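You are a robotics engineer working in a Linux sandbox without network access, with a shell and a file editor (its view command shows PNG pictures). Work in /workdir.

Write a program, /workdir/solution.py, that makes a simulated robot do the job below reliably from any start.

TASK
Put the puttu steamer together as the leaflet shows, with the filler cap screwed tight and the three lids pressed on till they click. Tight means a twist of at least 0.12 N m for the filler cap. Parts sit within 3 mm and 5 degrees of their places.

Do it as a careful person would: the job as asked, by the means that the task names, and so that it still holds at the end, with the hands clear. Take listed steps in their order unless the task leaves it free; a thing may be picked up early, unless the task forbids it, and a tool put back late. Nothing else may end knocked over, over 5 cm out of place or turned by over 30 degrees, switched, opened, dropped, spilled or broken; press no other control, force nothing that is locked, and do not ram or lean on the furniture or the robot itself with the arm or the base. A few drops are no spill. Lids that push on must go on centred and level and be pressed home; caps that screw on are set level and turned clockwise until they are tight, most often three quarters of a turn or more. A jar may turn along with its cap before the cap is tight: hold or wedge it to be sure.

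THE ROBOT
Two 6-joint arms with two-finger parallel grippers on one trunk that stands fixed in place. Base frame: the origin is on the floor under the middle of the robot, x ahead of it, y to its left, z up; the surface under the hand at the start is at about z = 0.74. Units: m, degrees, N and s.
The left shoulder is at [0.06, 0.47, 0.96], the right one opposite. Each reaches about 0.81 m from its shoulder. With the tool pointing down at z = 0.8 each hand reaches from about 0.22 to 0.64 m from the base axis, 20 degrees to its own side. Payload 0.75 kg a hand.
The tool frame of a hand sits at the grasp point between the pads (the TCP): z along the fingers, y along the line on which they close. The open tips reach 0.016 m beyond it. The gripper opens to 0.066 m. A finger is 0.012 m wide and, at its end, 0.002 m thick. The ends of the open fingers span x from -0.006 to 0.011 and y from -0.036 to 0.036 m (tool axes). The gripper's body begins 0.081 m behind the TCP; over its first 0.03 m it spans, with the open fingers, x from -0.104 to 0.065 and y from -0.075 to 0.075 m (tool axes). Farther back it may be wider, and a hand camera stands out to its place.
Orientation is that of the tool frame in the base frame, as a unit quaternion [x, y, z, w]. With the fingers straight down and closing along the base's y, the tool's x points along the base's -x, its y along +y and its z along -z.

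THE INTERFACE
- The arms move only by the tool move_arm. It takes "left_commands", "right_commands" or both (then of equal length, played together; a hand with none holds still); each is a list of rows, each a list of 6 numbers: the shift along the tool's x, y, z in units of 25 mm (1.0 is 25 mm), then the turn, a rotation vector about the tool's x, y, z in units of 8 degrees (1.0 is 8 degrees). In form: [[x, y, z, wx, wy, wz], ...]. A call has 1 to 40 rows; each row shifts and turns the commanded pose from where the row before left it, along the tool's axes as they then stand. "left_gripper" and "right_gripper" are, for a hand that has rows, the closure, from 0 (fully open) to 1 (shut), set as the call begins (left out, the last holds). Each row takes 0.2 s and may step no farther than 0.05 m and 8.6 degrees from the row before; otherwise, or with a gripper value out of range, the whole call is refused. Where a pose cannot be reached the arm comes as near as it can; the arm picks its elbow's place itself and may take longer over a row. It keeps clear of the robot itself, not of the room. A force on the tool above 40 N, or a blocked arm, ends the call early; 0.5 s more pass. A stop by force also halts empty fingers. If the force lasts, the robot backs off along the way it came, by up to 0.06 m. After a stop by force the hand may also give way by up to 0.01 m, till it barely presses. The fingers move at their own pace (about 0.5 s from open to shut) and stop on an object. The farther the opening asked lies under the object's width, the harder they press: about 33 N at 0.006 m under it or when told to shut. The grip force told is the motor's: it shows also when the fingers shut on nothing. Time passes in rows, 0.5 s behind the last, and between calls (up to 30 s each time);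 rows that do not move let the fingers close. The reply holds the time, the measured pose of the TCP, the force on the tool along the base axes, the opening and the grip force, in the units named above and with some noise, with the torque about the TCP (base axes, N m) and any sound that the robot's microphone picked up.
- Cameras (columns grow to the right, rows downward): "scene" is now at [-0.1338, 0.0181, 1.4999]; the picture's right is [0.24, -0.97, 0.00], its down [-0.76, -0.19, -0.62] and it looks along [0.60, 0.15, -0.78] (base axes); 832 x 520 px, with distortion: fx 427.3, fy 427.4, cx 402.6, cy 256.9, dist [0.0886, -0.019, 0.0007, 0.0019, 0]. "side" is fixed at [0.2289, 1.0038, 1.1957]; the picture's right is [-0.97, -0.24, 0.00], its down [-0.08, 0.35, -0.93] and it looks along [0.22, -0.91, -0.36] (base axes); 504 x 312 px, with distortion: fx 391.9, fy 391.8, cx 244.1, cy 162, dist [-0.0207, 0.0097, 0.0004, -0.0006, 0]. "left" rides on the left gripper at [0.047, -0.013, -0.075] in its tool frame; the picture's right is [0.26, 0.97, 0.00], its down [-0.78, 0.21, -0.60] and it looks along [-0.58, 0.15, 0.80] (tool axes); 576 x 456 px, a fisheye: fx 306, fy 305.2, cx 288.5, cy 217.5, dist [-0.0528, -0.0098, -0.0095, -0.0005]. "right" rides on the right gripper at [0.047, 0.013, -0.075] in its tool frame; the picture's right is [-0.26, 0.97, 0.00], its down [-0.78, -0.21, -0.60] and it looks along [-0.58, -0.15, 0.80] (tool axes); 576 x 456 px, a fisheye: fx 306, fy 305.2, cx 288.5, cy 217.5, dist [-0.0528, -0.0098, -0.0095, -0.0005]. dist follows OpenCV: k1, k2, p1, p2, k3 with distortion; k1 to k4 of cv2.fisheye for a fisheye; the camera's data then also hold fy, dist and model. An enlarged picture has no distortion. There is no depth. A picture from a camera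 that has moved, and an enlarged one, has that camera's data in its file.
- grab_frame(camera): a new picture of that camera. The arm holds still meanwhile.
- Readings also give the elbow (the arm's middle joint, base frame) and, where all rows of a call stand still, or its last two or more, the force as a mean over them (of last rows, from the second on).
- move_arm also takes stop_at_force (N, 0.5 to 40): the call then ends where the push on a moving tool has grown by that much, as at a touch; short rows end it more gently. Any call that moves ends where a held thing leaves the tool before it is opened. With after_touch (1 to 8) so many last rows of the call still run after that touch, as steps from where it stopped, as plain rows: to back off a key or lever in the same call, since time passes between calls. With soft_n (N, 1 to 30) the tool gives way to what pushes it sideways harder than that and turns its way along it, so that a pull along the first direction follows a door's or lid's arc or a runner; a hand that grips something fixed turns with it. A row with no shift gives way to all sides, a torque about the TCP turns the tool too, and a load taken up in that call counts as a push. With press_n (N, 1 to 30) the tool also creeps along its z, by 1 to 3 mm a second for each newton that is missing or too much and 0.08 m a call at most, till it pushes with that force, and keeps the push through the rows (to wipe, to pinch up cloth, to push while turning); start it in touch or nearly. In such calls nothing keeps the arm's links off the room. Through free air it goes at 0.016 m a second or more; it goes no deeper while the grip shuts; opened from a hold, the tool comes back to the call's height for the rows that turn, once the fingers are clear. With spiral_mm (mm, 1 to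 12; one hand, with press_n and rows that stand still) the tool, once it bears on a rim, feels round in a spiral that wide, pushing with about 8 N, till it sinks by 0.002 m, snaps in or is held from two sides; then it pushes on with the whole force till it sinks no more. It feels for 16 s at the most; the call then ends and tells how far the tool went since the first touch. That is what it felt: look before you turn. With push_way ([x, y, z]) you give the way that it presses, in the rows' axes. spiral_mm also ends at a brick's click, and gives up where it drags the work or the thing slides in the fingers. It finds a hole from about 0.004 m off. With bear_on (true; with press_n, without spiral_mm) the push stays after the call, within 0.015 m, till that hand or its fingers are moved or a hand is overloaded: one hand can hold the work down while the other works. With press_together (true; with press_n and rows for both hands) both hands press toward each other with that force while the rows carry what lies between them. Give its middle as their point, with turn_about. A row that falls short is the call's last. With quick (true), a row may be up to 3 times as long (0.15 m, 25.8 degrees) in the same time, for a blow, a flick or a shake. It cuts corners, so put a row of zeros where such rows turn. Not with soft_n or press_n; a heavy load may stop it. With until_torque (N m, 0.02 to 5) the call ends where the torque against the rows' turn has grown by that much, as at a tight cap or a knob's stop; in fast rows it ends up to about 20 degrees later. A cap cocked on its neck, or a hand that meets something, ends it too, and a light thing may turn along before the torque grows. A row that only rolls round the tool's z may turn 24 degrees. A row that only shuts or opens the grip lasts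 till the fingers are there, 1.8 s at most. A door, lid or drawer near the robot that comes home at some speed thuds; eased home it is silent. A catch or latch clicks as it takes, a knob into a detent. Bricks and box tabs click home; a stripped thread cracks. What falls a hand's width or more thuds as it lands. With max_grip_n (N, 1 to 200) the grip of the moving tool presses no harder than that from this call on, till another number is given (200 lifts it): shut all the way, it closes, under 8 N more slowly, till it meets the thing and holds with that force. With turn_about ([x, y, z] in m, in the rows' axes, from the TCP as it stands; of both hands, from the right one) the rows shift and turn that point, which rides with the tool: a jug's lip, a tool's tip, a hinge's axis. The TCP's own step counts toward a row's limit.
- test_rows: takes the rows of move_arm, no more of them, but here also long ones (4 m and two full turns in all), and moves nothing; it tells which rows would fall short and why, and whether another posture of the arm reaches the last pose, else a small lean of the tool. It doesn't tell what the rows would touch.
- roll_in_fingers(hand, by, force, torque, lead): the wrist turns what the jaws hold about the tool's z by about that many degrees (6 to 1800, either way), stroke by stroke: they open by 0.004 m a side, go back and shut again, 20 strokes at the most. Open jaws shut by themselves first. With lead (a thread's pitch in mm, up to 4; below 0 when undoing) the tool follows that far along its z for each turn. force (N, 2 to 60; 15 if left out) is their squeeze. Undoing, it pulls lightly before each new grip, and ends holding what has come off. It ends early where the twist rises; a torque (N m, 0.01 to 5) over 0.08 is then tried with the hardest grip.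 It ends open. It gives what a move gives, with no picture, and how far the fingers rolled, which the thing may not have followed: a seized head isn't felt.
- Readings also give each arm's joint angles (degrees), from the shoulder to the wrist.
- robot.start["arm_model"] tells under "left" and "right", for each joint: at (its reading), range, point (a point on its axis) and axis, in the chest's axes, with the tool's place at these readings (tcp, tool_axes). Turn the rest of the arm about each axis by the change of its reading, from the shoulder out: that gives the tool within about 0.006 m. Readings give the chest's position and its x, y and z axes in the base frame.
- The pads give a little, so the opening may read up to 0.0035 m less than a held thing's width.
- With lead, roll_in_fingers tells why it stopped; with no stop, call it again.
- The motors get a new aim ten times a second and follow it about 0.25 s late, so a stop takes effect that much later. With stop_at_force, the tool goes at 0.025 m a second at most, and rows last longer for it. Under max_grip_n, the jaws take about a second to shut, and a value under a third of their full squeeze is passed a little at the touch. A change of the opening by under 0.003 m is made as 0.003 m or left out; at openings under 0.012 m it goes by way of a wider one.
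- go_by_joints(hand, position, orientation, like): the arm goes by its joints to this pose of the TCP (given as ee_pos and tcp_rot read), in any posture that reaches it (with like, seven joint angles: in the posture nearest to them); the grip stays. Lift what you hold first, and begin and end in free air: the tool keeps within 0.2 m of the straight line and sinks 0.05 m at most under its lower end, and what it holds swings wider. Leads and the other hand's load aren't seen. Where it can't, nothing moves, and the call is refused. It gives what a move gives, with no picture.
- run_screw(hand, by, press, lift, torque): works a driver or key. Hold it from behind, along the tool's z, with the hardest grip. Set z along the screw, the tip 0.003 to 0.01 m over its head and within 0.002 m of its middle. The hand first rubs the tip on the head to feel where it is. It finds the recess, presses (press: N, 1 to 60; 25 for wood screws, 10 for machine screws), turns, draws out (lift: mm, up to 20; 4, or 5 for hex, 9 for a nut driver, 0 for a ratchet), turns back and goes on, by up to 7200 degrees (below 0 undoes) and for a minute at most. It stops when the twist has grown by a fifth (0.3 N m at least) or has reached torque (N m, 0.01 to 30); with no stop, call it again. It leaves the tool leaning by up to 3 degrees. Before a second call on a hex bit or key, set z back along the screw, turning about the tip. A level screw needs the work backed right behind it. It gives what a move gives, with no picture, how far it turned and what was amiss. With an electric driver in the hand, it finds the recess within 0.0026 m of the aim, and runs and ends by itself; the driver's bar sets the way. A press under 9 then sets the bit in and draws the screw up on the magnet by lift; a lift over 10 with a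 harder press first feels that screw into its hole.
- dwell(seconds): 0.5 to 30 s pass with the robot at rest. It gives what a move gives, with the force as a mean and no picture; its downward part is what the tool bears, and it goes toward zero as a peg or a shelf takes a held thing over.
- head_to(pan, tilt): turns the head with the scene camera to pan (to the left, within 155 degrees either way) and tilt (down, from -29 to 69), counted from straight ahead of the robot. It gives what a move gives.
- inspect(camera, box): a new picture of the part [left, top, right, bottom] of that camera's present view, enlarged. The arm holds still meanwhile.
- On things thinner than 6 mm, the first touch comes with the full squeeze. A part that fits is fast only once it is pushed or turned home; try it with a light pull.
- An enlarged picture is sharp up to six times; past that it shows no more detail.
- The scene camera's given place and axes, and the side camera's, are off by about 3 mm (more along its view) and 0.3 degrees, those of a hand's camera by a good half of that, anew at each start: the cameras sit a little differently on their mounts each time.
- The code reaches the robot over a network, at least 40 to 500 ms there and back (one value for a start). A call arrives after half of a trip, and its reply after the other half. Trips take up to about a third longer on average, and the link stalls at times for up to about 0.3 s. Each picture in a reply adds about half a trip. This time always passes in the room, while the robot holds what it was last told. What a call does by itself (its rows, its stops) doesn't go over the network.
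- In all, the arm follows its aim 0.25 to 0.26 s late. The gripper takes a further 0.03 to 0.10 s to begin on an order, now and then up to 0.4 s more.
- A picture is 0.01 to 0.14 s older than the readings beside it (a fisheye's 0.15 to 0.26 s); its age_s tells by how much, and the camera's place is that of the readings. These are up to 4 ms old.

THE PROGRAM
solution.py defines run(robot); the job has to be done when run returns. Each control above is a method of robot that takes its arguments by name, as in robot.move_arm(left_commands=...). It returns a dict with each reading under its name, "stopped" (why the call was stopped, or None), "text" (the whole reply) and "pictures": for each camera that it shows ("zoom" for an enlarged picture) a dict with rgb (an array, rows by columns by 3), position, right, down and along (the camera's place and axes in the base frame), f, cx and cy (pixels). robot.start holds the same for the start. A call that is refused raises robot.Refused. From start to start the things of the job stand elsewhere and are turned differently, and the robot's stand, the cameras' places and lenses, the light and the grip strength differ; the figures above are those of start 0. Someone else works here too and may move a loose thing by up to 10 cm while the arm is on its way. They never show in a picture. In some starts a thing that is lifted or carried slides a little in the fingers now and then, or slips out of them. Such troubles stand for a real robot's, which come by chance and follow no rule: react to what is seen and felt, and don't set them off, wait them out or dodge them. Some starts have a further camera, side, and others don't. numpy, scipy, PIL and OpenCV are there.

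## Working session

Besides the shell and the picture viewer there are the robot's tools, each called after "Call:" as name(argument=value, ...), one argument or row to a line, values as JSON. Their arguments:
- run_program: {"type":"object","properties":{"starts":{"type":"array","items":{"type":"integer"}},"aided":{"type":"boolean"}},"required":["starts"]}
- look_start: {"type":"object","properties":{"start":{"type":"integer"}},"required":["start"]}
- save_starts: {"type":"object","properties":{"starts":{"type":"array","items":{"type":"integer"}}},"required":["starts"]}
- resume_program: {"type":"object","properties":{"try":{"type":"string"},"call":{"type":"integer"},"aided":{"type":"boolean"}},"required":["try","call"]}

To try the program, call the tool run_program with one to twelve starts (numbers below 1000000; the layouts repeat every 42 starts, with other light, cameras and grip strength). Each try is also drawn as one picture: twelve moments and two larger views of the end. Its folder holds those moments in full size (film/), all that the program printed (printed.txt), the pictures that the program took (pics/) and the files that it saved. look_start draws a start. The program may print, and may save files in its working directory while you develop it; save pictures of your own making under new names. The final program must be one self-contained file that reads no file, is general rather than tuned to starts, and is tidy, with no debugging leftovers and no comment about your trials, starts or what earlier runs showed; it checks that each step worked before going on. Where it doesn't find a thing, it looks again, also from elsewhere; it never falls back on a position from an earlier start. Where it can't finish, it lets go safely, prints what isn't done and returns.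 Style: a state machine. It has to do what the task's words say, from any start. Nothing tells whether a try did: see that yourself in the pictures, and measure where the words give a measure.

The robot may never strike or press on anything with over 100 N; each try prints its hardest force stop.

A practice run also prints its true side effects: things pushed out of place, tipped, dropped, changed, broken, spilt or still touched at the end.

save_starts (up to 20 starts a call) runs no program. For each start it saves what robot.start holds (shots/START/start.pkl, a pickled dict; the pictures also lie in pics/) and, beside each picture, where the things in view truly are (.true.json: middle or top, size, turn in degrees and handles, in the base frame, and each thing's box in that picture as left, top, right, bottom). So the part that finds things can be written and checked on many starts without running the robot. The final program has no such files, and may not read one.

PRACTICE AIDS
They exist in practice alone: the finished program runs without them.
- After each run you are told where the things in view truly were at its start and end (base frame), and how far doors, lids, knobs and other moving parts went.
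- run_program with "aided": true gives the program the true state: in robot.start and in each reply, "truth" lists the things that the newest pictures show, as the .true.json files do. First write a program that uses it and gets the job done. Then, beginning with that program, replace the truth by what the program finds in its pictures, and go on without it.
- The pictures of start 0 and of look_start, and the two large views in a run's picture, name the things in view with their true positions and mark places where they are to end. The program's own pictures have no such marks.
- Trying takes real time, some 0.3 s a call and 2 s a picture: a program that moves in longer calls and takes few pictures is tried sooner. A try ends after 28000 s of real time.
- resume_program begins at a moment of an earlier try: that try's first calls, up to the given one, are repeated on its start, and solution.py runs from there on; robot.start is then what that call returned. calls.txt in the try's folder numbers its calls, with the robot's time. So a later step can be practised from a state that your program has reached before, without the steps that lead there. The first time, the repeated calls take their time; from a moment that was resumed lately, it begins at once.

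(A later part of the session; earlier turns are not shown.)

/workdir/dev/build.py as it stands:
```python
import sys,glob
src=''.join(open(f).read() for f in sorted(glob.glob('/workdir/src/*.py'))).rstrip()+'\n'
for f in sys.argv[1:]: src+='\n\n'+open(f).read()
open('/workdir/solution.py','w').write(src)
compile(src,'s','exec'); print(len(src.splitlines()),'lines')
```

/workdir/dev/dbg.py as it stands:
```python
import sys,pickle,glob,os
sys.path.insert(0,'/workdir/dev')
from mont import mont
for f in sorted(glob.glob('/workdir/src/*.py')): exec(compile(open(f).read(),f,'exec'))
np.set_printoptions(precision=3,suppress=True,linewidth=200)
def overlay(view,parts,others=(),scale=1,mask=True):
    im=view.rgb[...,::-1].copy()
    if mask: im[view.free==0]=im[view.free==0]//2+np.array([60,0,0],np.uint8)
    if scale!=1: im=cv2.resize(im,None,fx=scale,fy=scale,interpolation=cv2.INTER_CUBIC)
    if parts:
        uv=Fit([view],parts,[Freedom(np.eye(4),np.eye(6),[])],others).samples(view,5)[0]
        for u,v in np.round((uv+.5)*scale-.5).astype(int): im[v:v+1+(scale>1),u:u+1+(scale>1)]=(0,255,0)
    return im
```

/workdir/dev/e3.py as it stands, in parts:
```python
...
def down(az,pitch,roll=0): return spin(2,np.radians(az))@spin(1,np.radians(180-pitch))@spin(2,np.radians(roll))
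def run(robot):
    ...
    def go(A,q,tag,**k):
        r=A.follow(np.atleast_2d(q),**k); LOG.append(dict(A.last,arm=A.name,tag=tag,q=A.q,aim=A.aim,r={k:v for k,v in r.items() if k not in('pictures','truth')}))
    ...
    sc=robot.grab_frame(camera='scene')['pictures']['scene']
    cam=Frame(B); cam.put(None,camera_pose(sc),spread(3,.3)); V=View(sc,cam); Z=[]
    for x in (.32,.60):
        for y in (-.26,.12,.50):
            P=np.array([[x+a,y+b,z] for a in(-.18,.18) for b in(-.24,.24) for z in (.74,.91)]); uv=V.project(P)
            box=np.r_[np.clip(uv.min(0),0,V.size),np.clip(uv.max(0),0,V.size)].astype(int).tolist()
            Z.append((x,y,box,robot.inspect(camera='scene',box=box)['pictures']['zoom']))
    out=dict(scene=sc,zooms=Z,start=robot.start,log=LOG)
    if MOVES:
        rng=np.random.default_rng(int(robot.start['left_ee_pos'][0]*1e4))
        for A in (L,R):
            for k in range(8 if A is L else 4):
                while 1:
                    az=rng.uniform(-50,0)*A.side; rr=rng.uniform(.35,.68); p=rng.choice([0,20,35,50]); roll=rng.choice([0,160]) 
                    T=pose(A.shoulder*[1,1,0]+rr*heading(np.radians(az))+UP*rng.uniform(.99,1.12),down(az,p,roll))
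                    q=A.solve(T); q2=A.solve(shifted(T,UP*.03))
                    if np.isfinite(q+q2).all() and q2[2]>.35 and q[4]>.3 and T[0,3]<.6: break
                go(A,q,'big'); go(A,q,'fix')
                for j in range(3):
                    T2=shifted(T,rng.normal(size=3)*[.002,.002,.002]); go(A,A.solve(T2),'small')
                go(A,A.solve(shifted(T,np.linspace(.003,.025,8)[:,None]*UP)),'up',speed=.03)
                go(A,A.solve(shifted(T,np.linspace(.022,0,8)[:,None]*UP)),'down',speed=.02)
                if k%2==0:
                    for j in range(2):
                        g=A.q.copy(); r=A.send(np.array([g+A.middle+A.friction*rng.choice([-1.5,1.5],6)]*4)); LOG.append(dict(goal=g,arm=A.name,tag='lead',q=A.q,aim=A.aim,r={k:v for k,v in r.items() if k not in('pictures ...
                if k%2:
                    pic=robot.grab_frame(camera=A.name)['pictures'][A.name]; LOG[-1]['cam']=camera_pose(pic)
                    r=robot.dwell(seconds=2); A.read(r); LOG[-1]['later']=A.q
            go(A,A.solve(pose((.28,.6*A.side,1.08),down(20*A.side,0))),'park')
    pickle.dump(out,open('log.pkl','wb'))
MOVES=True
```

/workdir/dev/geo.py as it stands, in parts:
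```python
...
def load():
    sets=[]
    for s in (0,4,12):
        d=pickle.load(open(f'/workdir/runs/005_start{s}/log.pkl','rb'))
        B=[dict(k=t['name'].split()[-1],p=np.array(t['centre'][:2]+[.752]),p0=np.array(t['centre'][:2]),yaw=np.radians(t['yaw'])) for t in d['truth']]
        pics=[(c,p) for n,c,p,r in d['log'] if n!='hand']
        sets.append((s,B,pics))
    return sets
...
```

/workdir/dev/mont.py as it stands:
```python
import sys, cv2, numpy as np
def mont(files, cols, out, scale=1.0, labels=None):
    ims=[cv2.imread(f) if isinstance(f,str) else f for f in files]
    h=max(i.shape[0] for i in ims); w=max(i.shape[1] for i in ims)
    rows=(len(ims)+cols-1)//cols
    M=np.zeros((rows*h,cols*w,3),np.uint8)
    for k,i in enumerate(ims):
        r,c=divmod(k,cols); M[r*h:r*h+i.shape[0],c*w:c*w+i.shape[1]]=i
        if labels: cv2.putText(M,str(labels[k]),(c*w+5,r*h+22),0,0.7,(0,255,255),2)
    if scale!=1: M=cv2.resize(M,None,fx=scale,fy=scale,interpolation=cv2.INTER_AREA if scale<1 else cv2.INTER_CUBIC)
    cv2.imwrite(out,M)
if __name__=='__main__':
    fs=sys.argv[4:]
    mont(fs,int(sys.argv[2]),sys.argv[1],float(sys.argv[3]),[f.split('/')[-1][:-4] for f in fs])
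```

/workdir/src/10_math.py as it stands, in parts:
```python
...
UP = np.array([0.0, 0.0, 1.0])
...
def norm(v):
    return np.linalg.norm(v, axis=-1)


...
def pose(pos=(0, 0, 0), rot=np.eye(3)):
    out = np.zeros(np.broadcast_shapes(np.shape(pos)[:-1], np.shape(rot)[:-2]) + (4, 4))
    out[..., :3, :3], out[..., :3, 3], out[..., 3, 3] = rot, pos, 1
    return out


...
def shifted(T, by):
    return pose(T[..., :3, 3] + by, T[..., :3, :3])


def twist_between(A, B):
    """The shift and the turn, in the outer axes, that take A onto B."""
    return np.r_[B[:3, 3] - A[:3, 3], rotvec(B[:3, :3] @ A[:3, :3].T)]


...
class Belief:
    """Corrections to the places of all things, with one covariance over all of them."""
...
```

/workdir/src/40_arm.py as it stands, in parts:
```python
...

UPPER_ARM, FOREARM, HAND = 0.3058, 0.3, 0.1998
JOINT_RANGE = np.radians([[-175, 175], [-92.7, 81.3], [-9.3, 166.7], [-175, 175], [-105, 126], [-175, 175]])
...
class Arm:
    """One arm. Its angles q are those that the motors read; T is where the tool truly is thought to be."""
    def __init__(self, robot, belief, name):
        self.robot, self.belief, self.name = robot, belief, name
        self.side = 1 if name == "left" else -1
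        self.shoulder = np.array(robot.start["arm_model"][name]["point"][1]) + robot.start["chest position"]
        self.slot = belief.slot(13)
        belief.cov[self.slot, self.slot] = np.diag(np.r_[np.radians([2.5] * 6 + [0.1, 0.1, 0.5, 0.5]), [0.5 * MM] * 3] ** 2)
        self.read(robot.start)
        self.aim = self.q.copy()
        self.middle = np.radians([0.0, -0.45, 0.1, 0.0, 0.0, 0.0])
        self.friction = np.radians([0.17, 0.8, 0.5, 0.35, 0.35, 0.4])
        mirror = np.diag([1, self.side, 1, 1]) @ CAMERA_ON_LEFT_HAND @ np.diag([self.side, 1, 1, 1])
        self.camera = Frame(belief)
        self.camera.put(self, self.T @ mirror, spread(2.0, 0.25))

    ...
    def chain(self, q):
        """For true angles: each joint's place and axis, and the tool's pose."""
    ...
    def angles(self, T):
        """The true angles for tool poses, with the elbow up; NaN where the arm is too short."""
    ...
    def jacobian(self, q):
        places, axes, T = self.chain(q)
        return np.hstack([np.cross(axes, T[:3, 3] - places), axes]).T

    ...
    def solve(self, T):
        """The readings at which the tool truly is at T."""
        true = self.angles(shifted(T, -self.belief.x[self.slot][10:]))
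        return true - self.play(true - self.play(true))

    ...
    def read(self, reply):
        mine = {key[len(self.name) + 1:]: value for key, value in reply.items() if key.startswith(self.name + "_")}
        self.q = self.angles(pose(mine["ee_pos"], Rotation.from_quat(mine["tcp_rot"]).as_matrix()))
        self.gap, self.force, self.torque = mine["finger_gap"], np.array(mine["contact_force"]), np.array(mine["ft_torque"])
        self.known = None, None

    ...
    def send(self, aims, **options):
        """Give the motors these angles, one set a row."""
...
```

```bash
cd /workdir; python3 - <<'E'
s=open('src/40_arm.py').read()
s=s.replace("UPPER_ARM, FOREARM, HAND = 0.3058, 0.3, 0.1998","UPPER_ARM, FOREARM, HAND = 0.30594, 0.3, 0.1998\nELBOW_BEND = np.radians(11.31)")
s=s.replace('''        self.q = self.angles(pose(mine["ee_pos"], Rotation.from_quat(mine["tcp_rot"]).as_matrix()))
''','''        q = np.radians(np.delete(mine["joint angles"], 2)) * (-self.side, 1, 1, -self.side, 1, -self.side)
        q[1:3] += ELBOW_BEND, -ELBOW_BEND
        told = pose(mine["ee_pos"], Rotation.from_quat(mine["tcp_rot"]).as_matrix())
        weighted = self.jacobian(q).T * (25, 25, 25, 1, 1, 1)
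        self.q = q + np.linalg.solve(weighted @ self.jacobian(q) + np.eye(6), weighted @ twist_between(self.chain(q)[2], told))
''')
s=s.replace('''self.shoulder = np.array(robot.start["arm_model"][name]["point"][1]) + robot.start["chest position"]''','''self.shoulder = np.round(np.add(robot.start["arm_model"][name]["point"][1], robot.start["chest position"]), 3)''')
s=s.replace("np.radians([0.0, -0.45, 0.1, 0.0, 0.0, 0.0])","np.radians([0.0, -0.95, -0.4, 0.0, -0.15, 0.0])").replace("[0.17, 0.8, 0.5, 0.35, 0.35, 0.4]","[0.13, 0.65, 0.4, 0.22, 0.23, 0.22]")
open('src/40_arm.py','w').write(s)
s=open('dev/e3.py').read()
a=s.index("    if MOVES:"); b=s.index("    pickle.dump")
s=s[:a]+'''    if MOVES:
        rng=np.random.default_rng(int(robot.start['left_ee_pos'][0]*1e4)); A=L
        def raw(aims,tag):
            b=A.q; r=A.send(np.atleast_2d(aims)); LOG.append(dict(tag=tag,arm=A.name,begin=b,q=A.q,aim=A.aim,r={k:v for k,v in r.items() if k not in('pictures','truth')})); return r
        for T in (pose((.52,.2,1.02),down(-30,30,165)),pose((.40,.3,.95),down(-25,0,0))):
            q=A.solve(T); go(A,q,'big'); c=q+A.middle; raw([c]*3,'c')
            for n in (0,1):
              for k in list(range(1,9))+list(range(7,-9,-1))+list(range(-7,1)):
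                if n==0 and T[0,3]>.5: raw([c+k*.35*A.friction]*2,'stair')
            for ramp in (1,4):
              for k in range(10):
                d=np.radians(rng.uniform(.05,.6,6))*rng.choice([-1,1],6); g=A.q+d; e=g+A.middle+np.sign(d)*A.friction
                raw(np.vstack([np.linspace(A.aim,e,ramp+1)[1:],[e]*3]),'lead%d'%ramp); LOG[-1]['goal']=g
                raw(np.linspace(A.aim,A.q+A.middle,ramp+1)[1:],'rest%d'%ramp)
        # press on the board
        t=[t for t in robot.start['truth'] if t['name']=='puttu pot'][0]['centre']
        T=pose((t[0],t[1],.92),down(-35,0)); go(A,A.solve(T),'big',left_gripper=1.0)
        go(A,A.solve(shifted(T,np.linspace(0,-.135,12)[:,None]*UP)),'big',speed=.06)
        T=shifted(T,-.135*UP); g=A.solve(T)
        for k in range(1,9): raw([A.solve(shifted(T,-.005*k*UP))+A.middle]*3,'press')
        c=A.aim; J=A.jacobian(A.q)
        for k in range(1,9):
            r=raw([c+J.T@np.r_[0,0,-2.*k,0,0,0]/np.array([43,100,227,10,37,10])]*3,'press')
            if norm(A.force)>25: break
        c=A.aim
        for j in (0,3,4):
            for sg in (1,-1): raw([c+sg*np.eye(6)[j]*np.radians(2 if j!=3 else 4)]*4,'press')
        raw(np.linspace(A.aim,g,5),'back')
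        go(A,A.solve(shifted(T,np.linspace(0,.14,12)[:,None]*UP)),'big',speed=.06)
'''+s[b:]
open('dev/e4.py','w').write(s)
E
python3 dev/build.py dev/e4.py
cat > dev/k3.py <<'E'
exec(open('/workdir/dev/dbg.py').read())
class Fake:
    def __init__(s,st): s.start=st
np.set_printoptions(precision=2)
for s in (6,7):
    d=pickle.load(open(f'runs/008_start{s}/log.pkl','rb'))
    a=Arm(Fake(d['start']),Belief(),'left'); L=d['log']
    tau=lambda l:-a.jacobian(l['q']).T@np.r_[l['r']['left_contact_force'],l['r']['left_ft_torque']]
    if s==6:
        S=[l for l in L if l['tag']=='stair']
        for l in S[::1]: print('aim',np.degrees(l['aim']-S[0]['aim'])[1:3],'q',np.degrees(l['q']-S[0]['q']),'dq',np.degrees(l['aim']-l['q']))
    for tag in ('lead1','lead4'):
      for half in (0,1):
        I=[i for i,l in enumerate(L) if l['tag']==tag][half*10:half*10+10]
        dq=np.degrees([L[i]['aim']-L[i]['q'] for i in I]); w=np.sign([L[i]['goal']-L[i]['begin'] for i in I]); back=np.degrees([L[i+1]['q']-L[i]['q'] for i in I])*w
        f=np.array([np.polyfit(w[:,j],dq[:,j],1) for j in range(6)]); print(s,tag,'f',f[:,0],'mid',f[:,1],'sd',(dq-w*f[:,0]-f[:,1]).std(0),'rest',back.mean(0),back.std(0))
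    if s==6:
      for l in L:
        if l['tag']=='press': print(l['r']['left_ee_pos'],l['r']['left_contact_force'],'dq',np.degrees(l['aim']-l['q'])[:5],'tau',tau(l)[:5])
    P=[l for l in L if l['tag'] in('press',)]; print('K',np.array([np.polyfit([(l['aim']-l['q'])[j] for l in P],[tau(l)[j] for l in P],1) for j in range(6)]).T)
E
```

```text
645 lines
```

Call:
run_program(
  starts=[6,7],
  aided=true,
)

```text
start 6: the program ran to its end; ended at 223 s after 149 calls; force stops 0; side effects: none; picture: runs/008_start6/film.png
truly, at the start (base frame, m): puttu pot middle [0.542, 0.228, 0.794], turned 90.0 degrees; nozzle plate middle [0.567, 0.446, 0.774], turned -75.0 degrees; sealing ring middle [0.392, 0.503, 0.755], turned 78.0 degrees; puttu tube middle [0.617, 0.068, 0.827], turned 90.0 degrees; coir sleeve middle [0.507, 0.068, 0.777], turned 90.0 degrees; stemmed sieve middle [0.617, 0.603, 0.814], turned 90.0 degrees; sealing ring middle [0.394, 0.428, 0.755], turned 90.0 degrees; puttu tube middle [0.619, -0.008, 0.827], turned 169.0 degrees; coir sleeve middle [0.507, -0.027, 0.777], turned 90.0 degrees; stemmed sieve middle [0.495, 0.613, 0.814], turned -79.0 degrees; sealing ring middle [0.375, 0.277, 0.755], turned 8.0 degrees; puttu tube middle [0.613, -0.145, 0.827], turned 110.0 degrees; coir sleeve middle [0.506, -0.181, 0.777], turned 138.0 degrees; stemmed sieve middle [0.41, 0.618, 0.814], turned -66.0 degrees; filler cap middle [0.402, 0.193, 0.759], turned 123.0 degrees; tube lid middle [0.396, 0.094, 0.765], turned 132.0 degrees
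truly, at the end (base frame, m): puttu pot middle [0.539, 0.23, 0.794], turned 90.0 degrees; nozzle plate middle [0.567, 0.446, 0.774], turned -75.0 degrees; sealing ring middle [0.392, 0.503, 0.755], turned 78.0 degrees; puttu tube middle [0.617, 0.068, 0.827], turned 90.0 degrees; coir sleeve middle [0.507, 0.068, 0.777], turned 90.0 degrees; stemmed sieve middle [0.617, 0.603, 0.814], turned 90.0 degrees; sealing ring middle [0.394, 0.428, 0.755], turned 90.0 degrees; puttu tube middle [0.619, -0.008, 0.827], turned 169.0 degrees; coir sleeve middle [0.507, -0.027, 0.777], turned 90.0 degrees; stemmed sieve middle [0.495, 0.613, 0.814], turned -79.0 degrees; sealing ring middle [0.375, 0.277, 0.755], turned 8.0 degrees; puttu tube middle [0.613, -0.145, 0.827], turned 110.0 degrees; coir sleeve middle [0.506, -0.181, 0.777], turned 137.0 degrees; stemmed sieve middle [0.41, 0.618, 0.814], turned -66.0 degrees; filler cap middle [0.402, 0.193, 0.759], turned 123.0 degrees; tube lid middle [0.396, 0.094, 0.765], turned 132.0 degrees

start 7: the program ran to its end; ended at 250 s after 149 calls; force stops 1, the hardest at 43 N; side effects: none; picture: runs/008_start7/film.png
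truly, at the start (base frame, m): puttu pot middle [0.492, 0.178, 0.794], turned 90.0 degrees; nozzle plate middle [0.517, 0.396, 0.774], turned -75.0 degrees; sealing ring middle [0.336, 0.561, 0.755], turned 159.0 degrees; puttu tube middle [0.62, 0.012, 0.827], turned -66.0 degrees; coir sleeve middle [0.457, 0.018, 0.777], turned 90.0 degrees; stemmed sieve middle [0.604, 0.539, 0.814], turned -5.0 degrees; sealing ring middle [0.313, 0.426, 0.755], turned -151.0 degrees; puttu tube middle [0.567, -0.077, 0.827], turned 90.0 degrees; coir sleeve middle [0.457, -0.077, 0.777], turned 90.0 degrees; stemmed sieve middle [0.487, 0.553, 0.814], turned 90.0 degrees; sealing ring middle [0.334, 0.254, 0.755], turned 111.0 degrees; puttu tube middle [0.588, -0.221, 0.827], turned -122.0 degrees; coir sleeve middle [0.457, -0.172, 0.777], turned 90.0 degrees; stemmed sieve middle [0.407, 0.553, 0.814], turned 90.0 degrees; filler cap middle [0.363, 0.171, 0.759], turned -143.0 degrees; tube lid middle [0.339, 0.08, 0.765], turned -108.0 degrees
truly, at the end (base frame, m): puttu pot middle [0.498, 0.172, 0.794], turned 89.0 degrees; nozzle plate middle [0.517, 0.396, 0.774], turned -75.0 degrees; sealing ring middle [0.336, 0.561, 0.755], turned 159.0 degrees; puttu tube middle [0.62, 0.012, 0.827], turned -66.0 degrees; coir sleeve middle [0.457, 0.018, 0.777], turned 90.0 degrees; stemmed sieve middle [0.604, 0.539, 0.814], turned -5.0 degrees; sealing ring middle [0.313, 0.426, 0.755], turned -151.0 degrees; puttu tube middle [0.567, -0.077, 0.827], turned 90.0 degrees; coir sleeve middle [0.457, -0.077, 0.777], turned 90.0 degrees; stemmed sieve middle [0.487, 0.553, 0.814], turned 90.0 degrees; sealing ring middle [0.334, 0.254, 0.755], turned 111.0 degrees; puttu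 tube middle [0.588, -0.221, 0.827], turned -122.0 degrees; coir sleeve middle [0.457, -0.172, 0.777], turned 90.0 degrees; stemmed sieve middle [0.407, 0.553, 0.814], turned 90.0 degrees; filler cap middle [0.363, 0.171, 0.759], turned -144.0 degrees; tube lid middle [0.339, 0.08, 0.765], turned -108.0 degrees
```

```bash
cd /workdir; python3 dev/k3.py
```

```text
aim [0. 0.] q [0. 0. 0. 0. 0. 0.] dq [ 0.07 -0.66 -0.63  0.14  0.13 -0.14]
aim [0.23 0.14] q [ 0.13  0.04 -0.05 -0.1  -0.    0.19] dq [-0.01 -0.47 -0.44  0.31  0.22 -0.25]
aim [0.46 0.28] q [ 0.14  0.28 -0.02  0.04  0.2   0.17] dq [ 0.02 -0.48 -0.33  0.26  0.1  -0.16]
aim [0.68 0.42] q [ 0.14  0.35 -0.01  0.29  0.31  0.16] dq [ 0.07 -0.33 -0.2   0.08  0.06 -0.08]
aim [0.91 0.56] q [ 0.13  0.68 -0.01  0.34  0.41  0.2 ] dq [ 0.12 -0.42 -0.06  0.11  0.05 -0.04]
aim [1.14 0.7 ] q [0.26 0.78 0.04 0.26 0.44 0.5 ] dq [ 0.04 -0.3   0.03  0.27  0.09 -0.26]
aim [1.37 0.84] q [0.27 1.27 0.09 0.51 0.77 0.48] dq [ 0.07 -0.56  0.12  0.1  -0.16 -0.17]
aim [1.59 0.98] q [0.29 1.49 0.36 0.51 0.98 0.54] dq [ 0.1  -0.55 -0.    0.17 -0.29 -0.15]
aim [1.37 0.84] q [0.29 1.49 0.36 0.54 0.78 0.54] dq [ 0.06 -0.78 -0.15  0.06 -0.16 -0.22]
aim [1.14 0.7 ] q [0.29 1.49 0.34 0.5  0.92 0.59] dq [ 0.01 -1.01 -0.27  0.03 -0.39 -0.35]
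aim [0.91 0.56] q [ 0.27  1.53  0.29  0.71  0.78 -0.1 ] dq [-0.01 -1.28 -0.36 -0.26 -0.32  0.27]
aim [0.68 0.42] q [0.26 1.52 0.21 0.53 0.77 0.2 ] dq [-0.05 -1.5  -0.41 -0.16 -0.39 -0.11]
aim [0.46 0.28] q [0.23 1.48 0.19 0.55 0.4  0.09] dq [-0.07 -1.68 -0.54 -0.25 -0.1  -0.08]
aim [0.23 0.14] q [ 0.14  1.46  0.15  0.5   0.27 -0.12] dq [-0.02 -1.89 -0.64 -0.29 -0.06  0.05]
aim [0. 0.] q [ 0.07  1.4  -0.13  0.53  0.36 -0.31] dq [ 0.01 -2.06 -0.5  -0.39 -0.23  0.16]
aim [-0.23 -0.14] q [ 0.06  1.17 -0.19  0.12  0.39 -0.34] dq [-0.03 -2.05 -0.57 -0.05 -0.34  0.12]
aim [-0.45 -0.28] q [ 0.05  0.76 -0.39  0.12  0.09 -0.33] dq [-0.07 -1.87 -0.51 -0.13 -0.12  0.03]
aim [-0.68 -0.42] q [ 0.04  0.67 -0.4   0.13  0.12 -0.44] dq [-0.11 -2.01 -0.64 -0.22 -0.23  0.06]
aim [-0.91 -0.56] q [ 0.05  0.44 -0.63 -0.23  0.15 -0.41] dq [-0.16 -2.01 -0.55  0.06 -0.34 -0.04]
aim [-1.14 -0.7 ] q [-0.15  0.2  -0.74  0.02  0.06 -0.71] dq [-0.   -2.   -0.59 -0.27 -0.33  0.18]
aim [-1.36 -0.84] q [-0.16 -0.08 -0.79  0.03 -0.21 -0.71] dq [-0.04 -1.94 -0.67 -0.35 -0.14  0.1 ]
aim [-1.59 -0.98] q [-0.15 -0.23 -0.95 -0.38 -0.23 -0.73] dq [-0.09 -2.02 -0.65 -0.02 -0.2   0.05]
aim [-1.82 -1.12] q [-0.18 -0.64 -1.21 -0.35 -0.59 -0.84] dq [-0.11 -1.84 -0.54 -0.12  0.08  0.08]
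aim [-2.05 -1.26] q [-0.21 -0.7  -1.23 -0.34 -0.45 -0.8 ] dq [-0.13 -2.   -0.66 -0.21 -0.14 -0.04]
aim [-1.82 -1.12] q [-0.24 -0.73 -1.21 -0.31 -0.72 -0.87] dq [-0.05 -1.74 -0.53 -0.17  0.21  0.11]
aim [-1.59 -0.98] q [-0.26 -0.75 -1.22 -0.33 -0.32 -0.88] dq [ 0.01 -1.5  -0.38 -0.07 -0.11  0.19]
aim [-1.36 -0.84] q [-0.26 -0.76 -1.13 -0.35 -0.59 -0.88] dq [ 0.06 -1.26 -0.33  0.03  0.24  0.27]
aim [-1.14 -0.7 ] q [-0.24 -0.75 -1.12 -0.09 -0.44 -0.92] dq [ 0.09 -1.04 -0.21 -0.15  0.17  0.4 ]
aim [-0.91 -0.56] q [-0.24 -0.72 -1.13 -0.38 -0.25 -0.32] dq [ 0.13 -0.84 -0.06  0.22  0.06 -0.13]
aim [-0.68 -0.42] q [-0.24 -0.72 -1.1  -0.27 -0.12 -0.23] dq [ 0.17 -0.62  0.06  0.18  0.01 -0.14]
aim [-0.45 -0.28] q [-0.17 -0.74 -0.52 -0.23 -0.24 -0.16] dq [ 0.16 -0.37 -0.38  0.22  0.21 -0.14]
aim [-0.23 -0.14] q [-0.17 -0.61 -0.5  -0.17 -0.12 -0.18] dq [ 0.2  -0.28 -0.26  0.23  0.18 -0.04]
6 lead1 f [0.14 0.67 0.36 0.14 0.14 0.05] mid [ 0.08 -1.17 -0.36  0.02 -0.11 -0.01] sd [0.07 0.13 0.17 0.14 0.15 0.16] rest [0.   0.01 0.03 0.01 0.01 0.02] [0.01 0.01 0.04 0.06 0.07 0.02]
6 lead1 f [ 0.15  0.68  0.51  0.19  0.23 -0.04] mid [ 0.18 -0.86 -0.43  0.02 -0.12  0.37] sd [0.11 0.11 0.15 0.07 0.17 0.15] rest [ 0.01  0.01  0.03 -0.01  0.01 -0.01] [0.04 0.02 0.02 0.02 0.05 0.01]
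6 lead4 f [ 0.18  0.82  0.3   0.12  0.12 -0.01] mid [ 0.09 -1.13 -0.49 -0.1  -0.11  0.16] sd [0.1  0.11 0.18 0.15 0.19 0.18] rest [ 0.    0.02  0.04  0.01 -0.03  0.02] [0.01 0.02 0.03 0.11 0.15 0.05]
6 lead4 f [0.06 0.61 0.37 0.14 0.14 0.09] mid [ 0.25 -0.99 -0.29  0.01 -0.1   0.35] sd [0.08 0.13 0.12 0.14 0.15 0.14] rest [-0.02  0.02  0.02  0.06  0.07  0.01] [0.1  0.04 0.03 0.08 0.13 0.14]
[0.5399, 0.226, 0.7819] [-7.7, 3.8, 1.8] dq [ 0.25 -0.85 -0.24  0.1  -0.74] tau [ 0.03 -0.77 -2.52  0.12 -1.92]
[0.5414, 0.2251, 0.7789] [-3.0, 0.7, 1.7] dq [ 0.25 -0.68 -0.15  0.13 -0.6 ] tau [ 0.34  0.17 -0.73  0.2  -0.81]
[0.5408, 0.2254, 0.7731] [-6.0, 2.6, 1.6] dq [ 0.26 -0.78 -0.09  0.09 -0.78] tau [ 0.21 -0.57 -1.94  0.13 -1.52]
[0.5419, 0.225, 0.772] [-6.6, 3.1, 7.3] dq [ 0.25 -0.43  0.03  0.11 -0.93] tau [ 0.12  2.32 -0.69  0.11 -1.71]
[0.5432, 0.2244, 0.7719] [-10.2, 5.2, 12.2] dq [ 0.26 -0.02  0.26  0.05 -1.38] tau [-0.05  4.18 -0.76  0.07 -2.55]
[0.5445, 0.2236, 0.7717] [-12.6, 6.0, 18.8] dq [ 0.27  0.44  0.34  0.03 -1.51] tau [ 0.2   7.35  0.28  0.13 -2.98]
[0.5468, 0.2228, 0.7715] [-10.5, 5.7, 21.0] dq [ 0.25  0.85  0.55  0.02 -1.55] tau [-0.17  8.96  1.57 -0.05 -2.55]
[0.5491, 0.2215, 0.7714] [-16.2, 7.2, 26.2] dq [ 0.25  1.18  0.93  0.05 -1.85] tau [ 0.51 10.79  1.18  0.19 -3.63]
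[0.5501, 0.221, 0.7713] [-6.3, 4.2, 31.0] dq [ 0.25  1.76  1.13  0.03 -1.61] tau [-0.47 14.98  5.5  -0.27 -1.93]
[0.5503, 0.2213, 0.7713] [-10.3, 0.6, 32.7] dq [ 2.19  1.77  1.1   0.12 -1.51] tau [ 2.35 15.55  5.33  0.63 -2.3 ]
[0.5502, 0.2206, 0.7713] [-8.4, 8.3, 31.5] dq [-1.58  1.74  1.17 -0.35 -1.51] tau [-2.03 14.73  4.58 -0.64 -2.5 ]
[0.5503, 0.22, 0.7711] [-7.2, -0.2, 29.9] dq [ 1.51  1.73  1.07  0.42 -1.32] tau [ 1.84 14.83  5.82  0.49 -1.45]
[0.5524, 0.222, 0.7718] [-7.9, 8.2, 30.7] dq [-0.97  1.79  1.1  -0.74 -1.12] tau [-1.87 14.62  4.78 -0.76 -2.15]
[0.5514, 0.2211, 0.7717] [-2.1, 0.3, 20.9] dq [0.06 1.63 1.48 0.45 0.3 ] tau [ 0.33 11.24  5.27  0.2  -0.14]
[0.5575, 0.2181, 0.772] [-3.9, 2.1, 32.4] dq [ 0.17  1.62  1.48  0.08 -1.77] tau [-0.09 16.5   7.05  0.   -1.16]
K [[ 71.87 341.83 293.85  62.96  66.09  12.43]
 [ -0.22   4.32  -1.16  -0.01  -0.58  -0.1 ]]
7 lead1 f [0.12 0.76 0.41 0.13 0.28 0.19] mid [ 0.03 -1.12 -0.49 -0.06 -0.08  0.05] sd [0.1  0.05 0.11 0.27 0.1  0.23] rest [0.01 0.01 0.04 0.06 0.03 0.03] [0.02 0.02 0.04 0.08 0.06 0.08]
7 lead1 f [0.16 0.63 0.34 0.11 0.12 0.16] mid [ 0.03 -0.82 -0.6   0.1   0.12  0.  ] sd [0.09 0.07 0.07 0.13 0.1  0.17] rest [-0.    0.01  0.02  0.02  0.18  0.  ] [0.02 0.02 0.03 0.1  0.24 0.03]
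7 lead4 f [0.14 0.73 0.34 0.02 0.02 0.18] mid [ 0.05 -1.05 -0.57  0.04  0.11  0.08] sd [0.11 0.11 0.2  0.22 0.16 0.16] rest [-0.01  0.03 -0.01  0.   -0.11  0.07] [0.03 0.02 0.13 0.12 0.32 0.1 ]
7 lead4 f [0.1  0.62 0.36 0.15 0.09 0.12] mid [ 0.07 -0.83 -0.54  0.09 -0.03  0.  ] sd [0.09 0.07 0.13 0.14 0.15 0.16] rest [0.02 0.03 0.03 0.02 0.16 0.06] [0.03 0.02 0.04 0.1  0.11 0.07]
K [[ 57.17 159.04 145.08   1.61  90.87   1.38]
 [ -0.16   2.74   1.65   0.12  -0.73   0.01]]
```

```bash
cd /workdir; python3 - <<'E'
s=open('dev/e4.py').read()
a=s.index("        for T in (pose((.52"); b=s.index("    pickle.dump")
s=s[:a]+'''        T=pose((.52,.2,1.02),down(-30,30,165)); q=A.solve(T); go(A,q,'big'); c=q+A.middle; raw([c]*3,'c')
        E=np.radians(np.eye(6))
        for k in range(4): raw([c],'zero')
        for k in range(6): raw([c+E[0]*1e-3*(k+1)],'tiny')
        for k in range(8): raw([c+E[1]*.25*(k+1)],'sh')
        for k in range(6): raw([c+E[1]*(2+k%2*-2.5)]*2,'shAB')
        c=A.aim
        for k in range(12): raw([c+E[4]*.08*(k+1)],'wp')
        for k in range(6): raw([c+E[4]*(k%2)]*2,'wpAB')
        c=A.aim
        for k in range(10): raw([c+E[5]*.1*(k+1)],'roll')
        c=A.aim
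        for k in range(10): raw([c+E[2]*.12*(k+1)],'el')
'''+s[b:]
open('dev/e4.py','w').write(s)
E
python3 dev/build.py dev/e4.py
cat > dev/k4.py <<'E'
exec(open('/workdir/dev/dbg.py').read())
np.set_printoptions(precision=2)
d=pickle.load(open(sys.argv[1]+'/log.pkl','rb')); L=[l for l in d['log'] if l['tag'] not in('big','park')]
for l in L: print(l['tag'],'moved',np.degrees(l['q']-l['begin']),'dq',np.degrees(l['aim']-l['q']),l['r']['t'])
E
```

```text
633 lines
```

Call:
run_program(
  starts=[8],
)

```text
start 8: the program ran to its end; ended at 78 s after 78 calls; force stops 0; side effects: none; picture: runs/009_start8/film.png
truly, at the start (base frame, m): puttu pot middle [0.542, 0.228, 0.794], turned 90.0 degrees; nozzle plate middle [0.548, 0.44, 0.774], turned -169.0 degrees; sealing ring middle [0.394, 0.518, 0.755], turned 90.0 degrees; puttu tube middle [0.617, 0.068, 0.827], turned 90.0 degrees; coir sleeve middle [0.483, 0.087, 0.777], turned -4.0 degrees; stemmed sieve middle [0.617, 0.603, 0.814], turned 90.0 degrees; sealing ring middle [0.394, 0.428, 0.755], turned 90.0 degrees; puttu tube middle [0.578, -0.007, 0.827], turned 91.0 degrees; coir sleeve middle [0.507, -0.027, 0.777], turned 90.0 degrees; stemmed sieve middle [0.537, 0.603, 0.814], turned 90.0 degrees; sealing ring middle [0.4, 0.296, 0.755], turned -93.0 degrees; puttu tube middle [0.652, -0.163, 0.827], turned -57.0 degrees; coir sleeve middle [0.501, -0.15, 0.777], turned -146.0 degrees; stemmed sieve middle [0.417, 0.593, 0.814], turned -139.0 degrees; filler cap middle [0.343, 0.154, 0.759], turned 62.0 degrees; tube lid middle [0.372, 0.074, 0.765], turned 101.0 degrees
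truly, at the end (base frame, m): puttu pot middle [0.542, 0.228, 0.794], turned 90.0 degrees; nozzle plate middle [0.548, 0.44, 0.774], turned -169.0 degrees; sealing ring middle [0.394, 0.518, 0.755], turned 90.0 degrees; puttu tube middle [0.617, 0.068, 0.827], turned 90.0 degrees; coir sleeve middle [0.483, 0.087, 0.777], turned -4.0 degrees; stemmed sieve middle [0.617, 0.603, 0.814], turned 90.0 degrees; sealing ring middle [0.394, 0.428, 0.755], turned 90.0 degrees; puttu tube middle [0.578, -0.007, 0.827], turned 91.0 degrees; coir sleeve middle [0.507, -0.027, 0.777], turned 90.0 degrees; stemmed sieve middle [0.537, 0.603, 0.814], turned 90.0 degrees; sealing ring middle [0.4, 0.296, 0.755], turned -93.0 degrees; puttu tube middle [0.652, -0.163, 0.827], turned -57.0 degrees; coir sleeve middle [0.501, -0.15, 0.777], turned -146.0 degrees; stemmed sieve middle [0.417, 0.593, 0.814], turned -139.0 degrees; filler cap middle [0.343, 0.154, 0.759], turned 62.0 degrees; tube lid middle [0.372, 0.074, 0.765], turned 101.0 degrees
```

```bash
cd /workdir; python3 dev/k4.py runs/009_start8
```

```text
c moved [ 0.02 -0.01  0.03 -0.12 -0.07  0.08] dq [ 0.04 -1.03 -0.45  0.12  0.05 -0.13] 26.0
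zero moved [ 0.01 -0.01  0.    0.    0.01  0.  ] dq [ 0.03 -1.02 -0.45  0.12  0.05 -0.13] 26.8
zero moved [-0.   -0.01  0.01 -0.    0.   -0.  ] dq [ 0.04 -1.02 -0.46  0.12  0.04 -0.13] 27.6
zero moved [ 0.   -0.02  0.02 -0.   -0.01 -0.  ] dq [ 0.04 -0.99 -0.48  0.12  0.05 -0.13] 28.4
zero moved [0. 0. 0. 0. 0. 0.] dq [ 0.04 -0.99 -0.48  0.12  0.05 -0.13] 29.2
tiny moved [ 0.01 -0.    0.    0.    0.    0.  ] dq [ 0.03 -0.99 -0.49  0.12  0.05 -0.13] 30.0
tiny moved [ 0.01  0.   -0.   -0.01 -0.    0.01] dq [ 0.02 -0.99 -0.49  0.13  0.05 -0.14] 30.8
tiny moved [0. 0. 0. 0. 0. 0.] dq [ 0.02 -0.99 -0.49  0.13  0.05 -0.14] 31.6
tiny moved [-0.   -0.01 -0.    0.    0.    0.  ] dq [ 0.02 -0.98 -0.48  0.13  0.04 -0.14] 32.3
tiny moved [ 0.01 -0.    0.    0.    0.    0.  ] dq [ 0.01 -0.98 -0.49  0.13  0.04 -0.14] 33.1
tiny moved [-0.   -0.03  0.05  0.02 -0.06 -0.  ] dq [ 0.02 -0.95 -0.54  0.11  0.1  -0.14] 33.9
sh moved [-0.01  0.02 -0.02  0.16  0.23 -0.04] dq [ 0.02 -0.72 -0.51 -0.05 -0.13 -0.1 ] 34.7
sh moved [-0.   -0.01  0.01  0.02 -0.03 -0.  ] dq [ 0.02 -0.46 -0.52 -0.06 -0.1  -0.1 ] 35.5
sh moved [0.   0.12 0.02 0.02 0.11 0.05] dq [ 0.02 -0.33 -0.54 -0.09 -0.21 -0.15] 36.3
sh moved [-0.    0.11 -0.05 -0.02  0.04 -0.  ] dq [ 0.02 -0.19 -0.5  -0.07 -0.24 -0.15] 37.1
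sh moved [-0.    0.44 -0.02 -0.01 -0.01 -0.01] dq [ 0.03 -0.38 -0.47 -0.05 -0.23 -0.14] 37.9
sh moved [ 0.01  0.03 -0.    0.   -0.12 -0.05] dq [ 0.01 -0.16 -0.47 -0.06 -0.11 -0.09] 38.7
sh moved [-0.02  0.31 -0.02  0.01  0.03  0.03] dq [ 0.04 -0.22 -0.46 -0.07 -0.13 -0.12] 39.5
sh moved [-0.01  0.29  0.03  0.02 -0.11 -0.  ] dq [ 0.04 -0.26 -0.48 -0.1  -0.02 -0.12] 40.3
shAB moved [-0.    0.02 -0.01 -0.   -0.01 -0.  ] dq [ 0.05 -0.28 -0.48 -0.1  -0.01 -0.12] 41.3
shAB moved [ 0.02 -1.2   0.06 -0.04 -0.21  0.03] dq [ 0.03 -1.58 -0.54 -0.06  0.2  -0.15] 42.3
shAB moved [-0.    0.99  0.02 -0.26  0.04  0.08] dq [ 0.03 -0.06 -0.56  0.21  0.16 -0.23] 43.2
shAB moved [ 0.04 -0.63 -0.01  0.06  0.47  0.07] dq [-0.01 -1.94 -0.55  0.14 -0.31 -0.3 ] 44.2
shAB moved [ 0.01  1.03 -0.1   0.13  0.04 -0.14] dq [-0.02 -0.47 -0.45  0.02 -0.35 -0.16] 45.2
shAB moved [ 0.03 -1.09 -0.14 -0.1   0.07  0.05] dq [-0.04 -1.88 -0.31  0.11 -0.42 -0.21] 46.2
wp moved [ 0.   -0.11  0.01  0.07  0.01 -0.02] dq [-0.04 -1.77 -0.32  0.04 -0.34 -0.19] 47.0
wp moved [ 0.01 -0.   -0.04 -0.02 -0.08  0.  ] dq [-0.05 -1.77 -0.28  0.06 -0.19 -0.19] 47.8
wp moved [-0.01  0.01 -0.    0.02 -0.12  0.  ] dq [-0.04 -1.77 -0.28  0.04  0.01 -0.2 ] 48.6
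wp moved [-0.01 -0.03  0.01  0.02 -0.02 -0.  ] dq [-0.04 -1.75 -0.28  0.02  0.11 -0.2 ] 49.4
wp moved [-0.   -0.01 -0.01  0.    0.01  0.  ] dq [-0.04 -1.73 -0.27  0.02  0.18 -0.2 ] 50.2
wp moved [-0.   -0.06  0.07 -0.   -0.03 -0.  ] dq [-0.03 -1.67 -0.35  0.02  0.29 -0.19] 51.0
wp moved [-0.   -0.01  0.01 -0.    0.   -0.  ] dq [-0.03 -1.67 -0.35  0.03  0.36 -0.19] 51.8
wp moved [ 0.   -0.01 -0.02  0.01  0.62  0.05] dq [-0.03 -1.66 -0.33  0.02 -0.17 -0.24] 52.6
wp moved [-0.   -0.01 -0.    0.    0.    0.  ] dq [-0.03 -1.65 -0.33  0.02 -0.1  -0.24] 53.4
wp moved [ 0.   -0.02  0.   -0.04 -0.    0.  ] dq [-0.03 -1.63 -0.33  0.06 -0.01 -0.24] 54.2
wp moved [-0.   -0.04  0.02  0.02 -0.03 -0.  ] dq [-0.03 -1.58 -0.35  0.04  0.1  -0.24] 55.0
wp moved [ 0.01  0.01 -0.05  0.    0.04  0.  ] dq [-0.04 -1.59 -0.3   0.04  0.14 -0.24] 55.8
wpAB moved [-0.02 -0.01  0.01 -0.03 -0.61 -0.05] dq [-0.02 -1.58 -0.31  0.07 -0.21 -0.19] 56.7
wpAB moved [ 0.01 -0.03  0.01  0.01  0.53 -0.  ] dq [-0.03 -1.55 -0.31  0.06  0.26 -0.19] 57.7
wpAB moved [-0.   -0.02  0.01  0.21 -0.34 -0.09] dq [-0.03 -1.53 -0.33 -0.16 -0.4  -0.1 ] 58.7
wpAB moved [-0.03  0.01  0.01  0.02  0.23  0.03] dq [-0.   -1.53 -0.34 -0.17  0.38 -0.14] 59.7
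wpAB moved [ 0.02 -0.05  0.03 -0.02 -0.58 -0.03] dq [-0.02 -1.49 -0.37 -0.15 -0.05 -0.11] 60.7
wpAB moved [-0.   -0.04  0.1  -0.39  0.59  0.05] dq [-0.02 -1.45 -0.47  0.23  0.36 -0.16] 61.7
roll moved [-0.01 -0.01  0.02 -0.    0.01 -0.  ] dq [-0.01 -1.44 -0.48  0.24  0.35 -0.06] 62.5
roll moved [ 0.01  0.01 -0.    0.2   0.03 -0.03] dq [-0.02 -1.45 -0.48  0.03  0.32  0.07] 63.3
roll moved [ 0.   -0.05  0.05  0.    0.03  0.  ] dq [-0.02 -1.4  -0.53  0.03  0.29  0.17] 64.1
roll moved [-0.02 -0.01  0.    0.05  0.01 -0.02] dq [-0.01 -1.39 -0.54 -0.02  0.29  0.3 ] 64.9
roll moved [ 0.   -0.01 -0.    0.01 -0.01  0.38] dq [-0.01 -1.38 -0.54 -0.03  0.3   0.02] 65.7
roll moved [ 0.   -0.01  0.01 -0.01 -0.    0.11] dq [-0.01 -1.36 -0.55 -0.03  0.3   0.  ] 66.5
roll moved [-0.   -0.01 -0.    0.    0.    0.  ] dq [-0.01 -1.36 -0.55 -0.03  0.3   0.1 ] 67.3
roll moved [-0.   -0.01  0.   -0.    0.01 -0.  ] dq [-0.   -1.34 -0.55 -0.03  0.29  0.2 ] 68.1
roll moved [ 0.01 -0.03  0.02 -0.05 -0.    0.02] dq [-0.02 -1.31 -0.57  0.03  0.29  0.28] 68.9
roll moved [ 0.03 -0.02  0.02 -0.02 -0.02  0.39] dq [-0.05 -1.3  -0.59  0.05  0.31 -0.01] 69.7
el moved [-0.03 -0.02  0.01  0.03  0.35 -0.01] dq [-0.02 -1.28 -0.47  0.03 -0.03  0.  ] 70.5
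el moved [-0.   -0.01 -0.    0.    0.    0.  ] dq [-0.02 -1.27 -0.35  0.03 -0.04  0.  ] 71.2
el moved [ 0.01 -0.02  0.25  0.04 -0.1   0.05] dq [-0.03 -1.25 -0.47 -0.02  0.06 -0.05] 72.0
el moved [ 0.   -0.02  0.1   0.   -0.03  0.  ] dq [-0.03 -1.23 -0.45 -0.02  0.09 -0.05] 72.8
el moved [-0.02 -0.    0.01 -0.02  0.04 -0.01] dq [-0.   -1.23 -0.34  0.01  0.05 -0.04] 73.6
el moved [-0.01  0.04  0.2   0.    0.07 -0.01] dq [ 0.01 -1.27 -0.41  0.   -0.02 -0.03] 74.4
el moved [ 0.   -0.02  0.08  0.   -0.09 -0.  ] dq [ 0.01 -1.25 -0.37  0.    0.07 -0.03] 75.2
el moved [ 0.   -0.04  0.03  0.    0.    0.  ] dq [ 0.   -1.21 -0.29  0.    0.07 -0.03] 76.0
el moved [ 0.01 -0.04  0.34 -0.03 -0.01  0.  ] dq [-0.   -1.17 -0.5   0.04  0.08 -0.03] 76.8
el moved [-0.   -0.    0.01 -0.    0.   -0.  ] dq [ 0.   -1.17 -0.39  0.04  0.08 -0.03] 77.6
```

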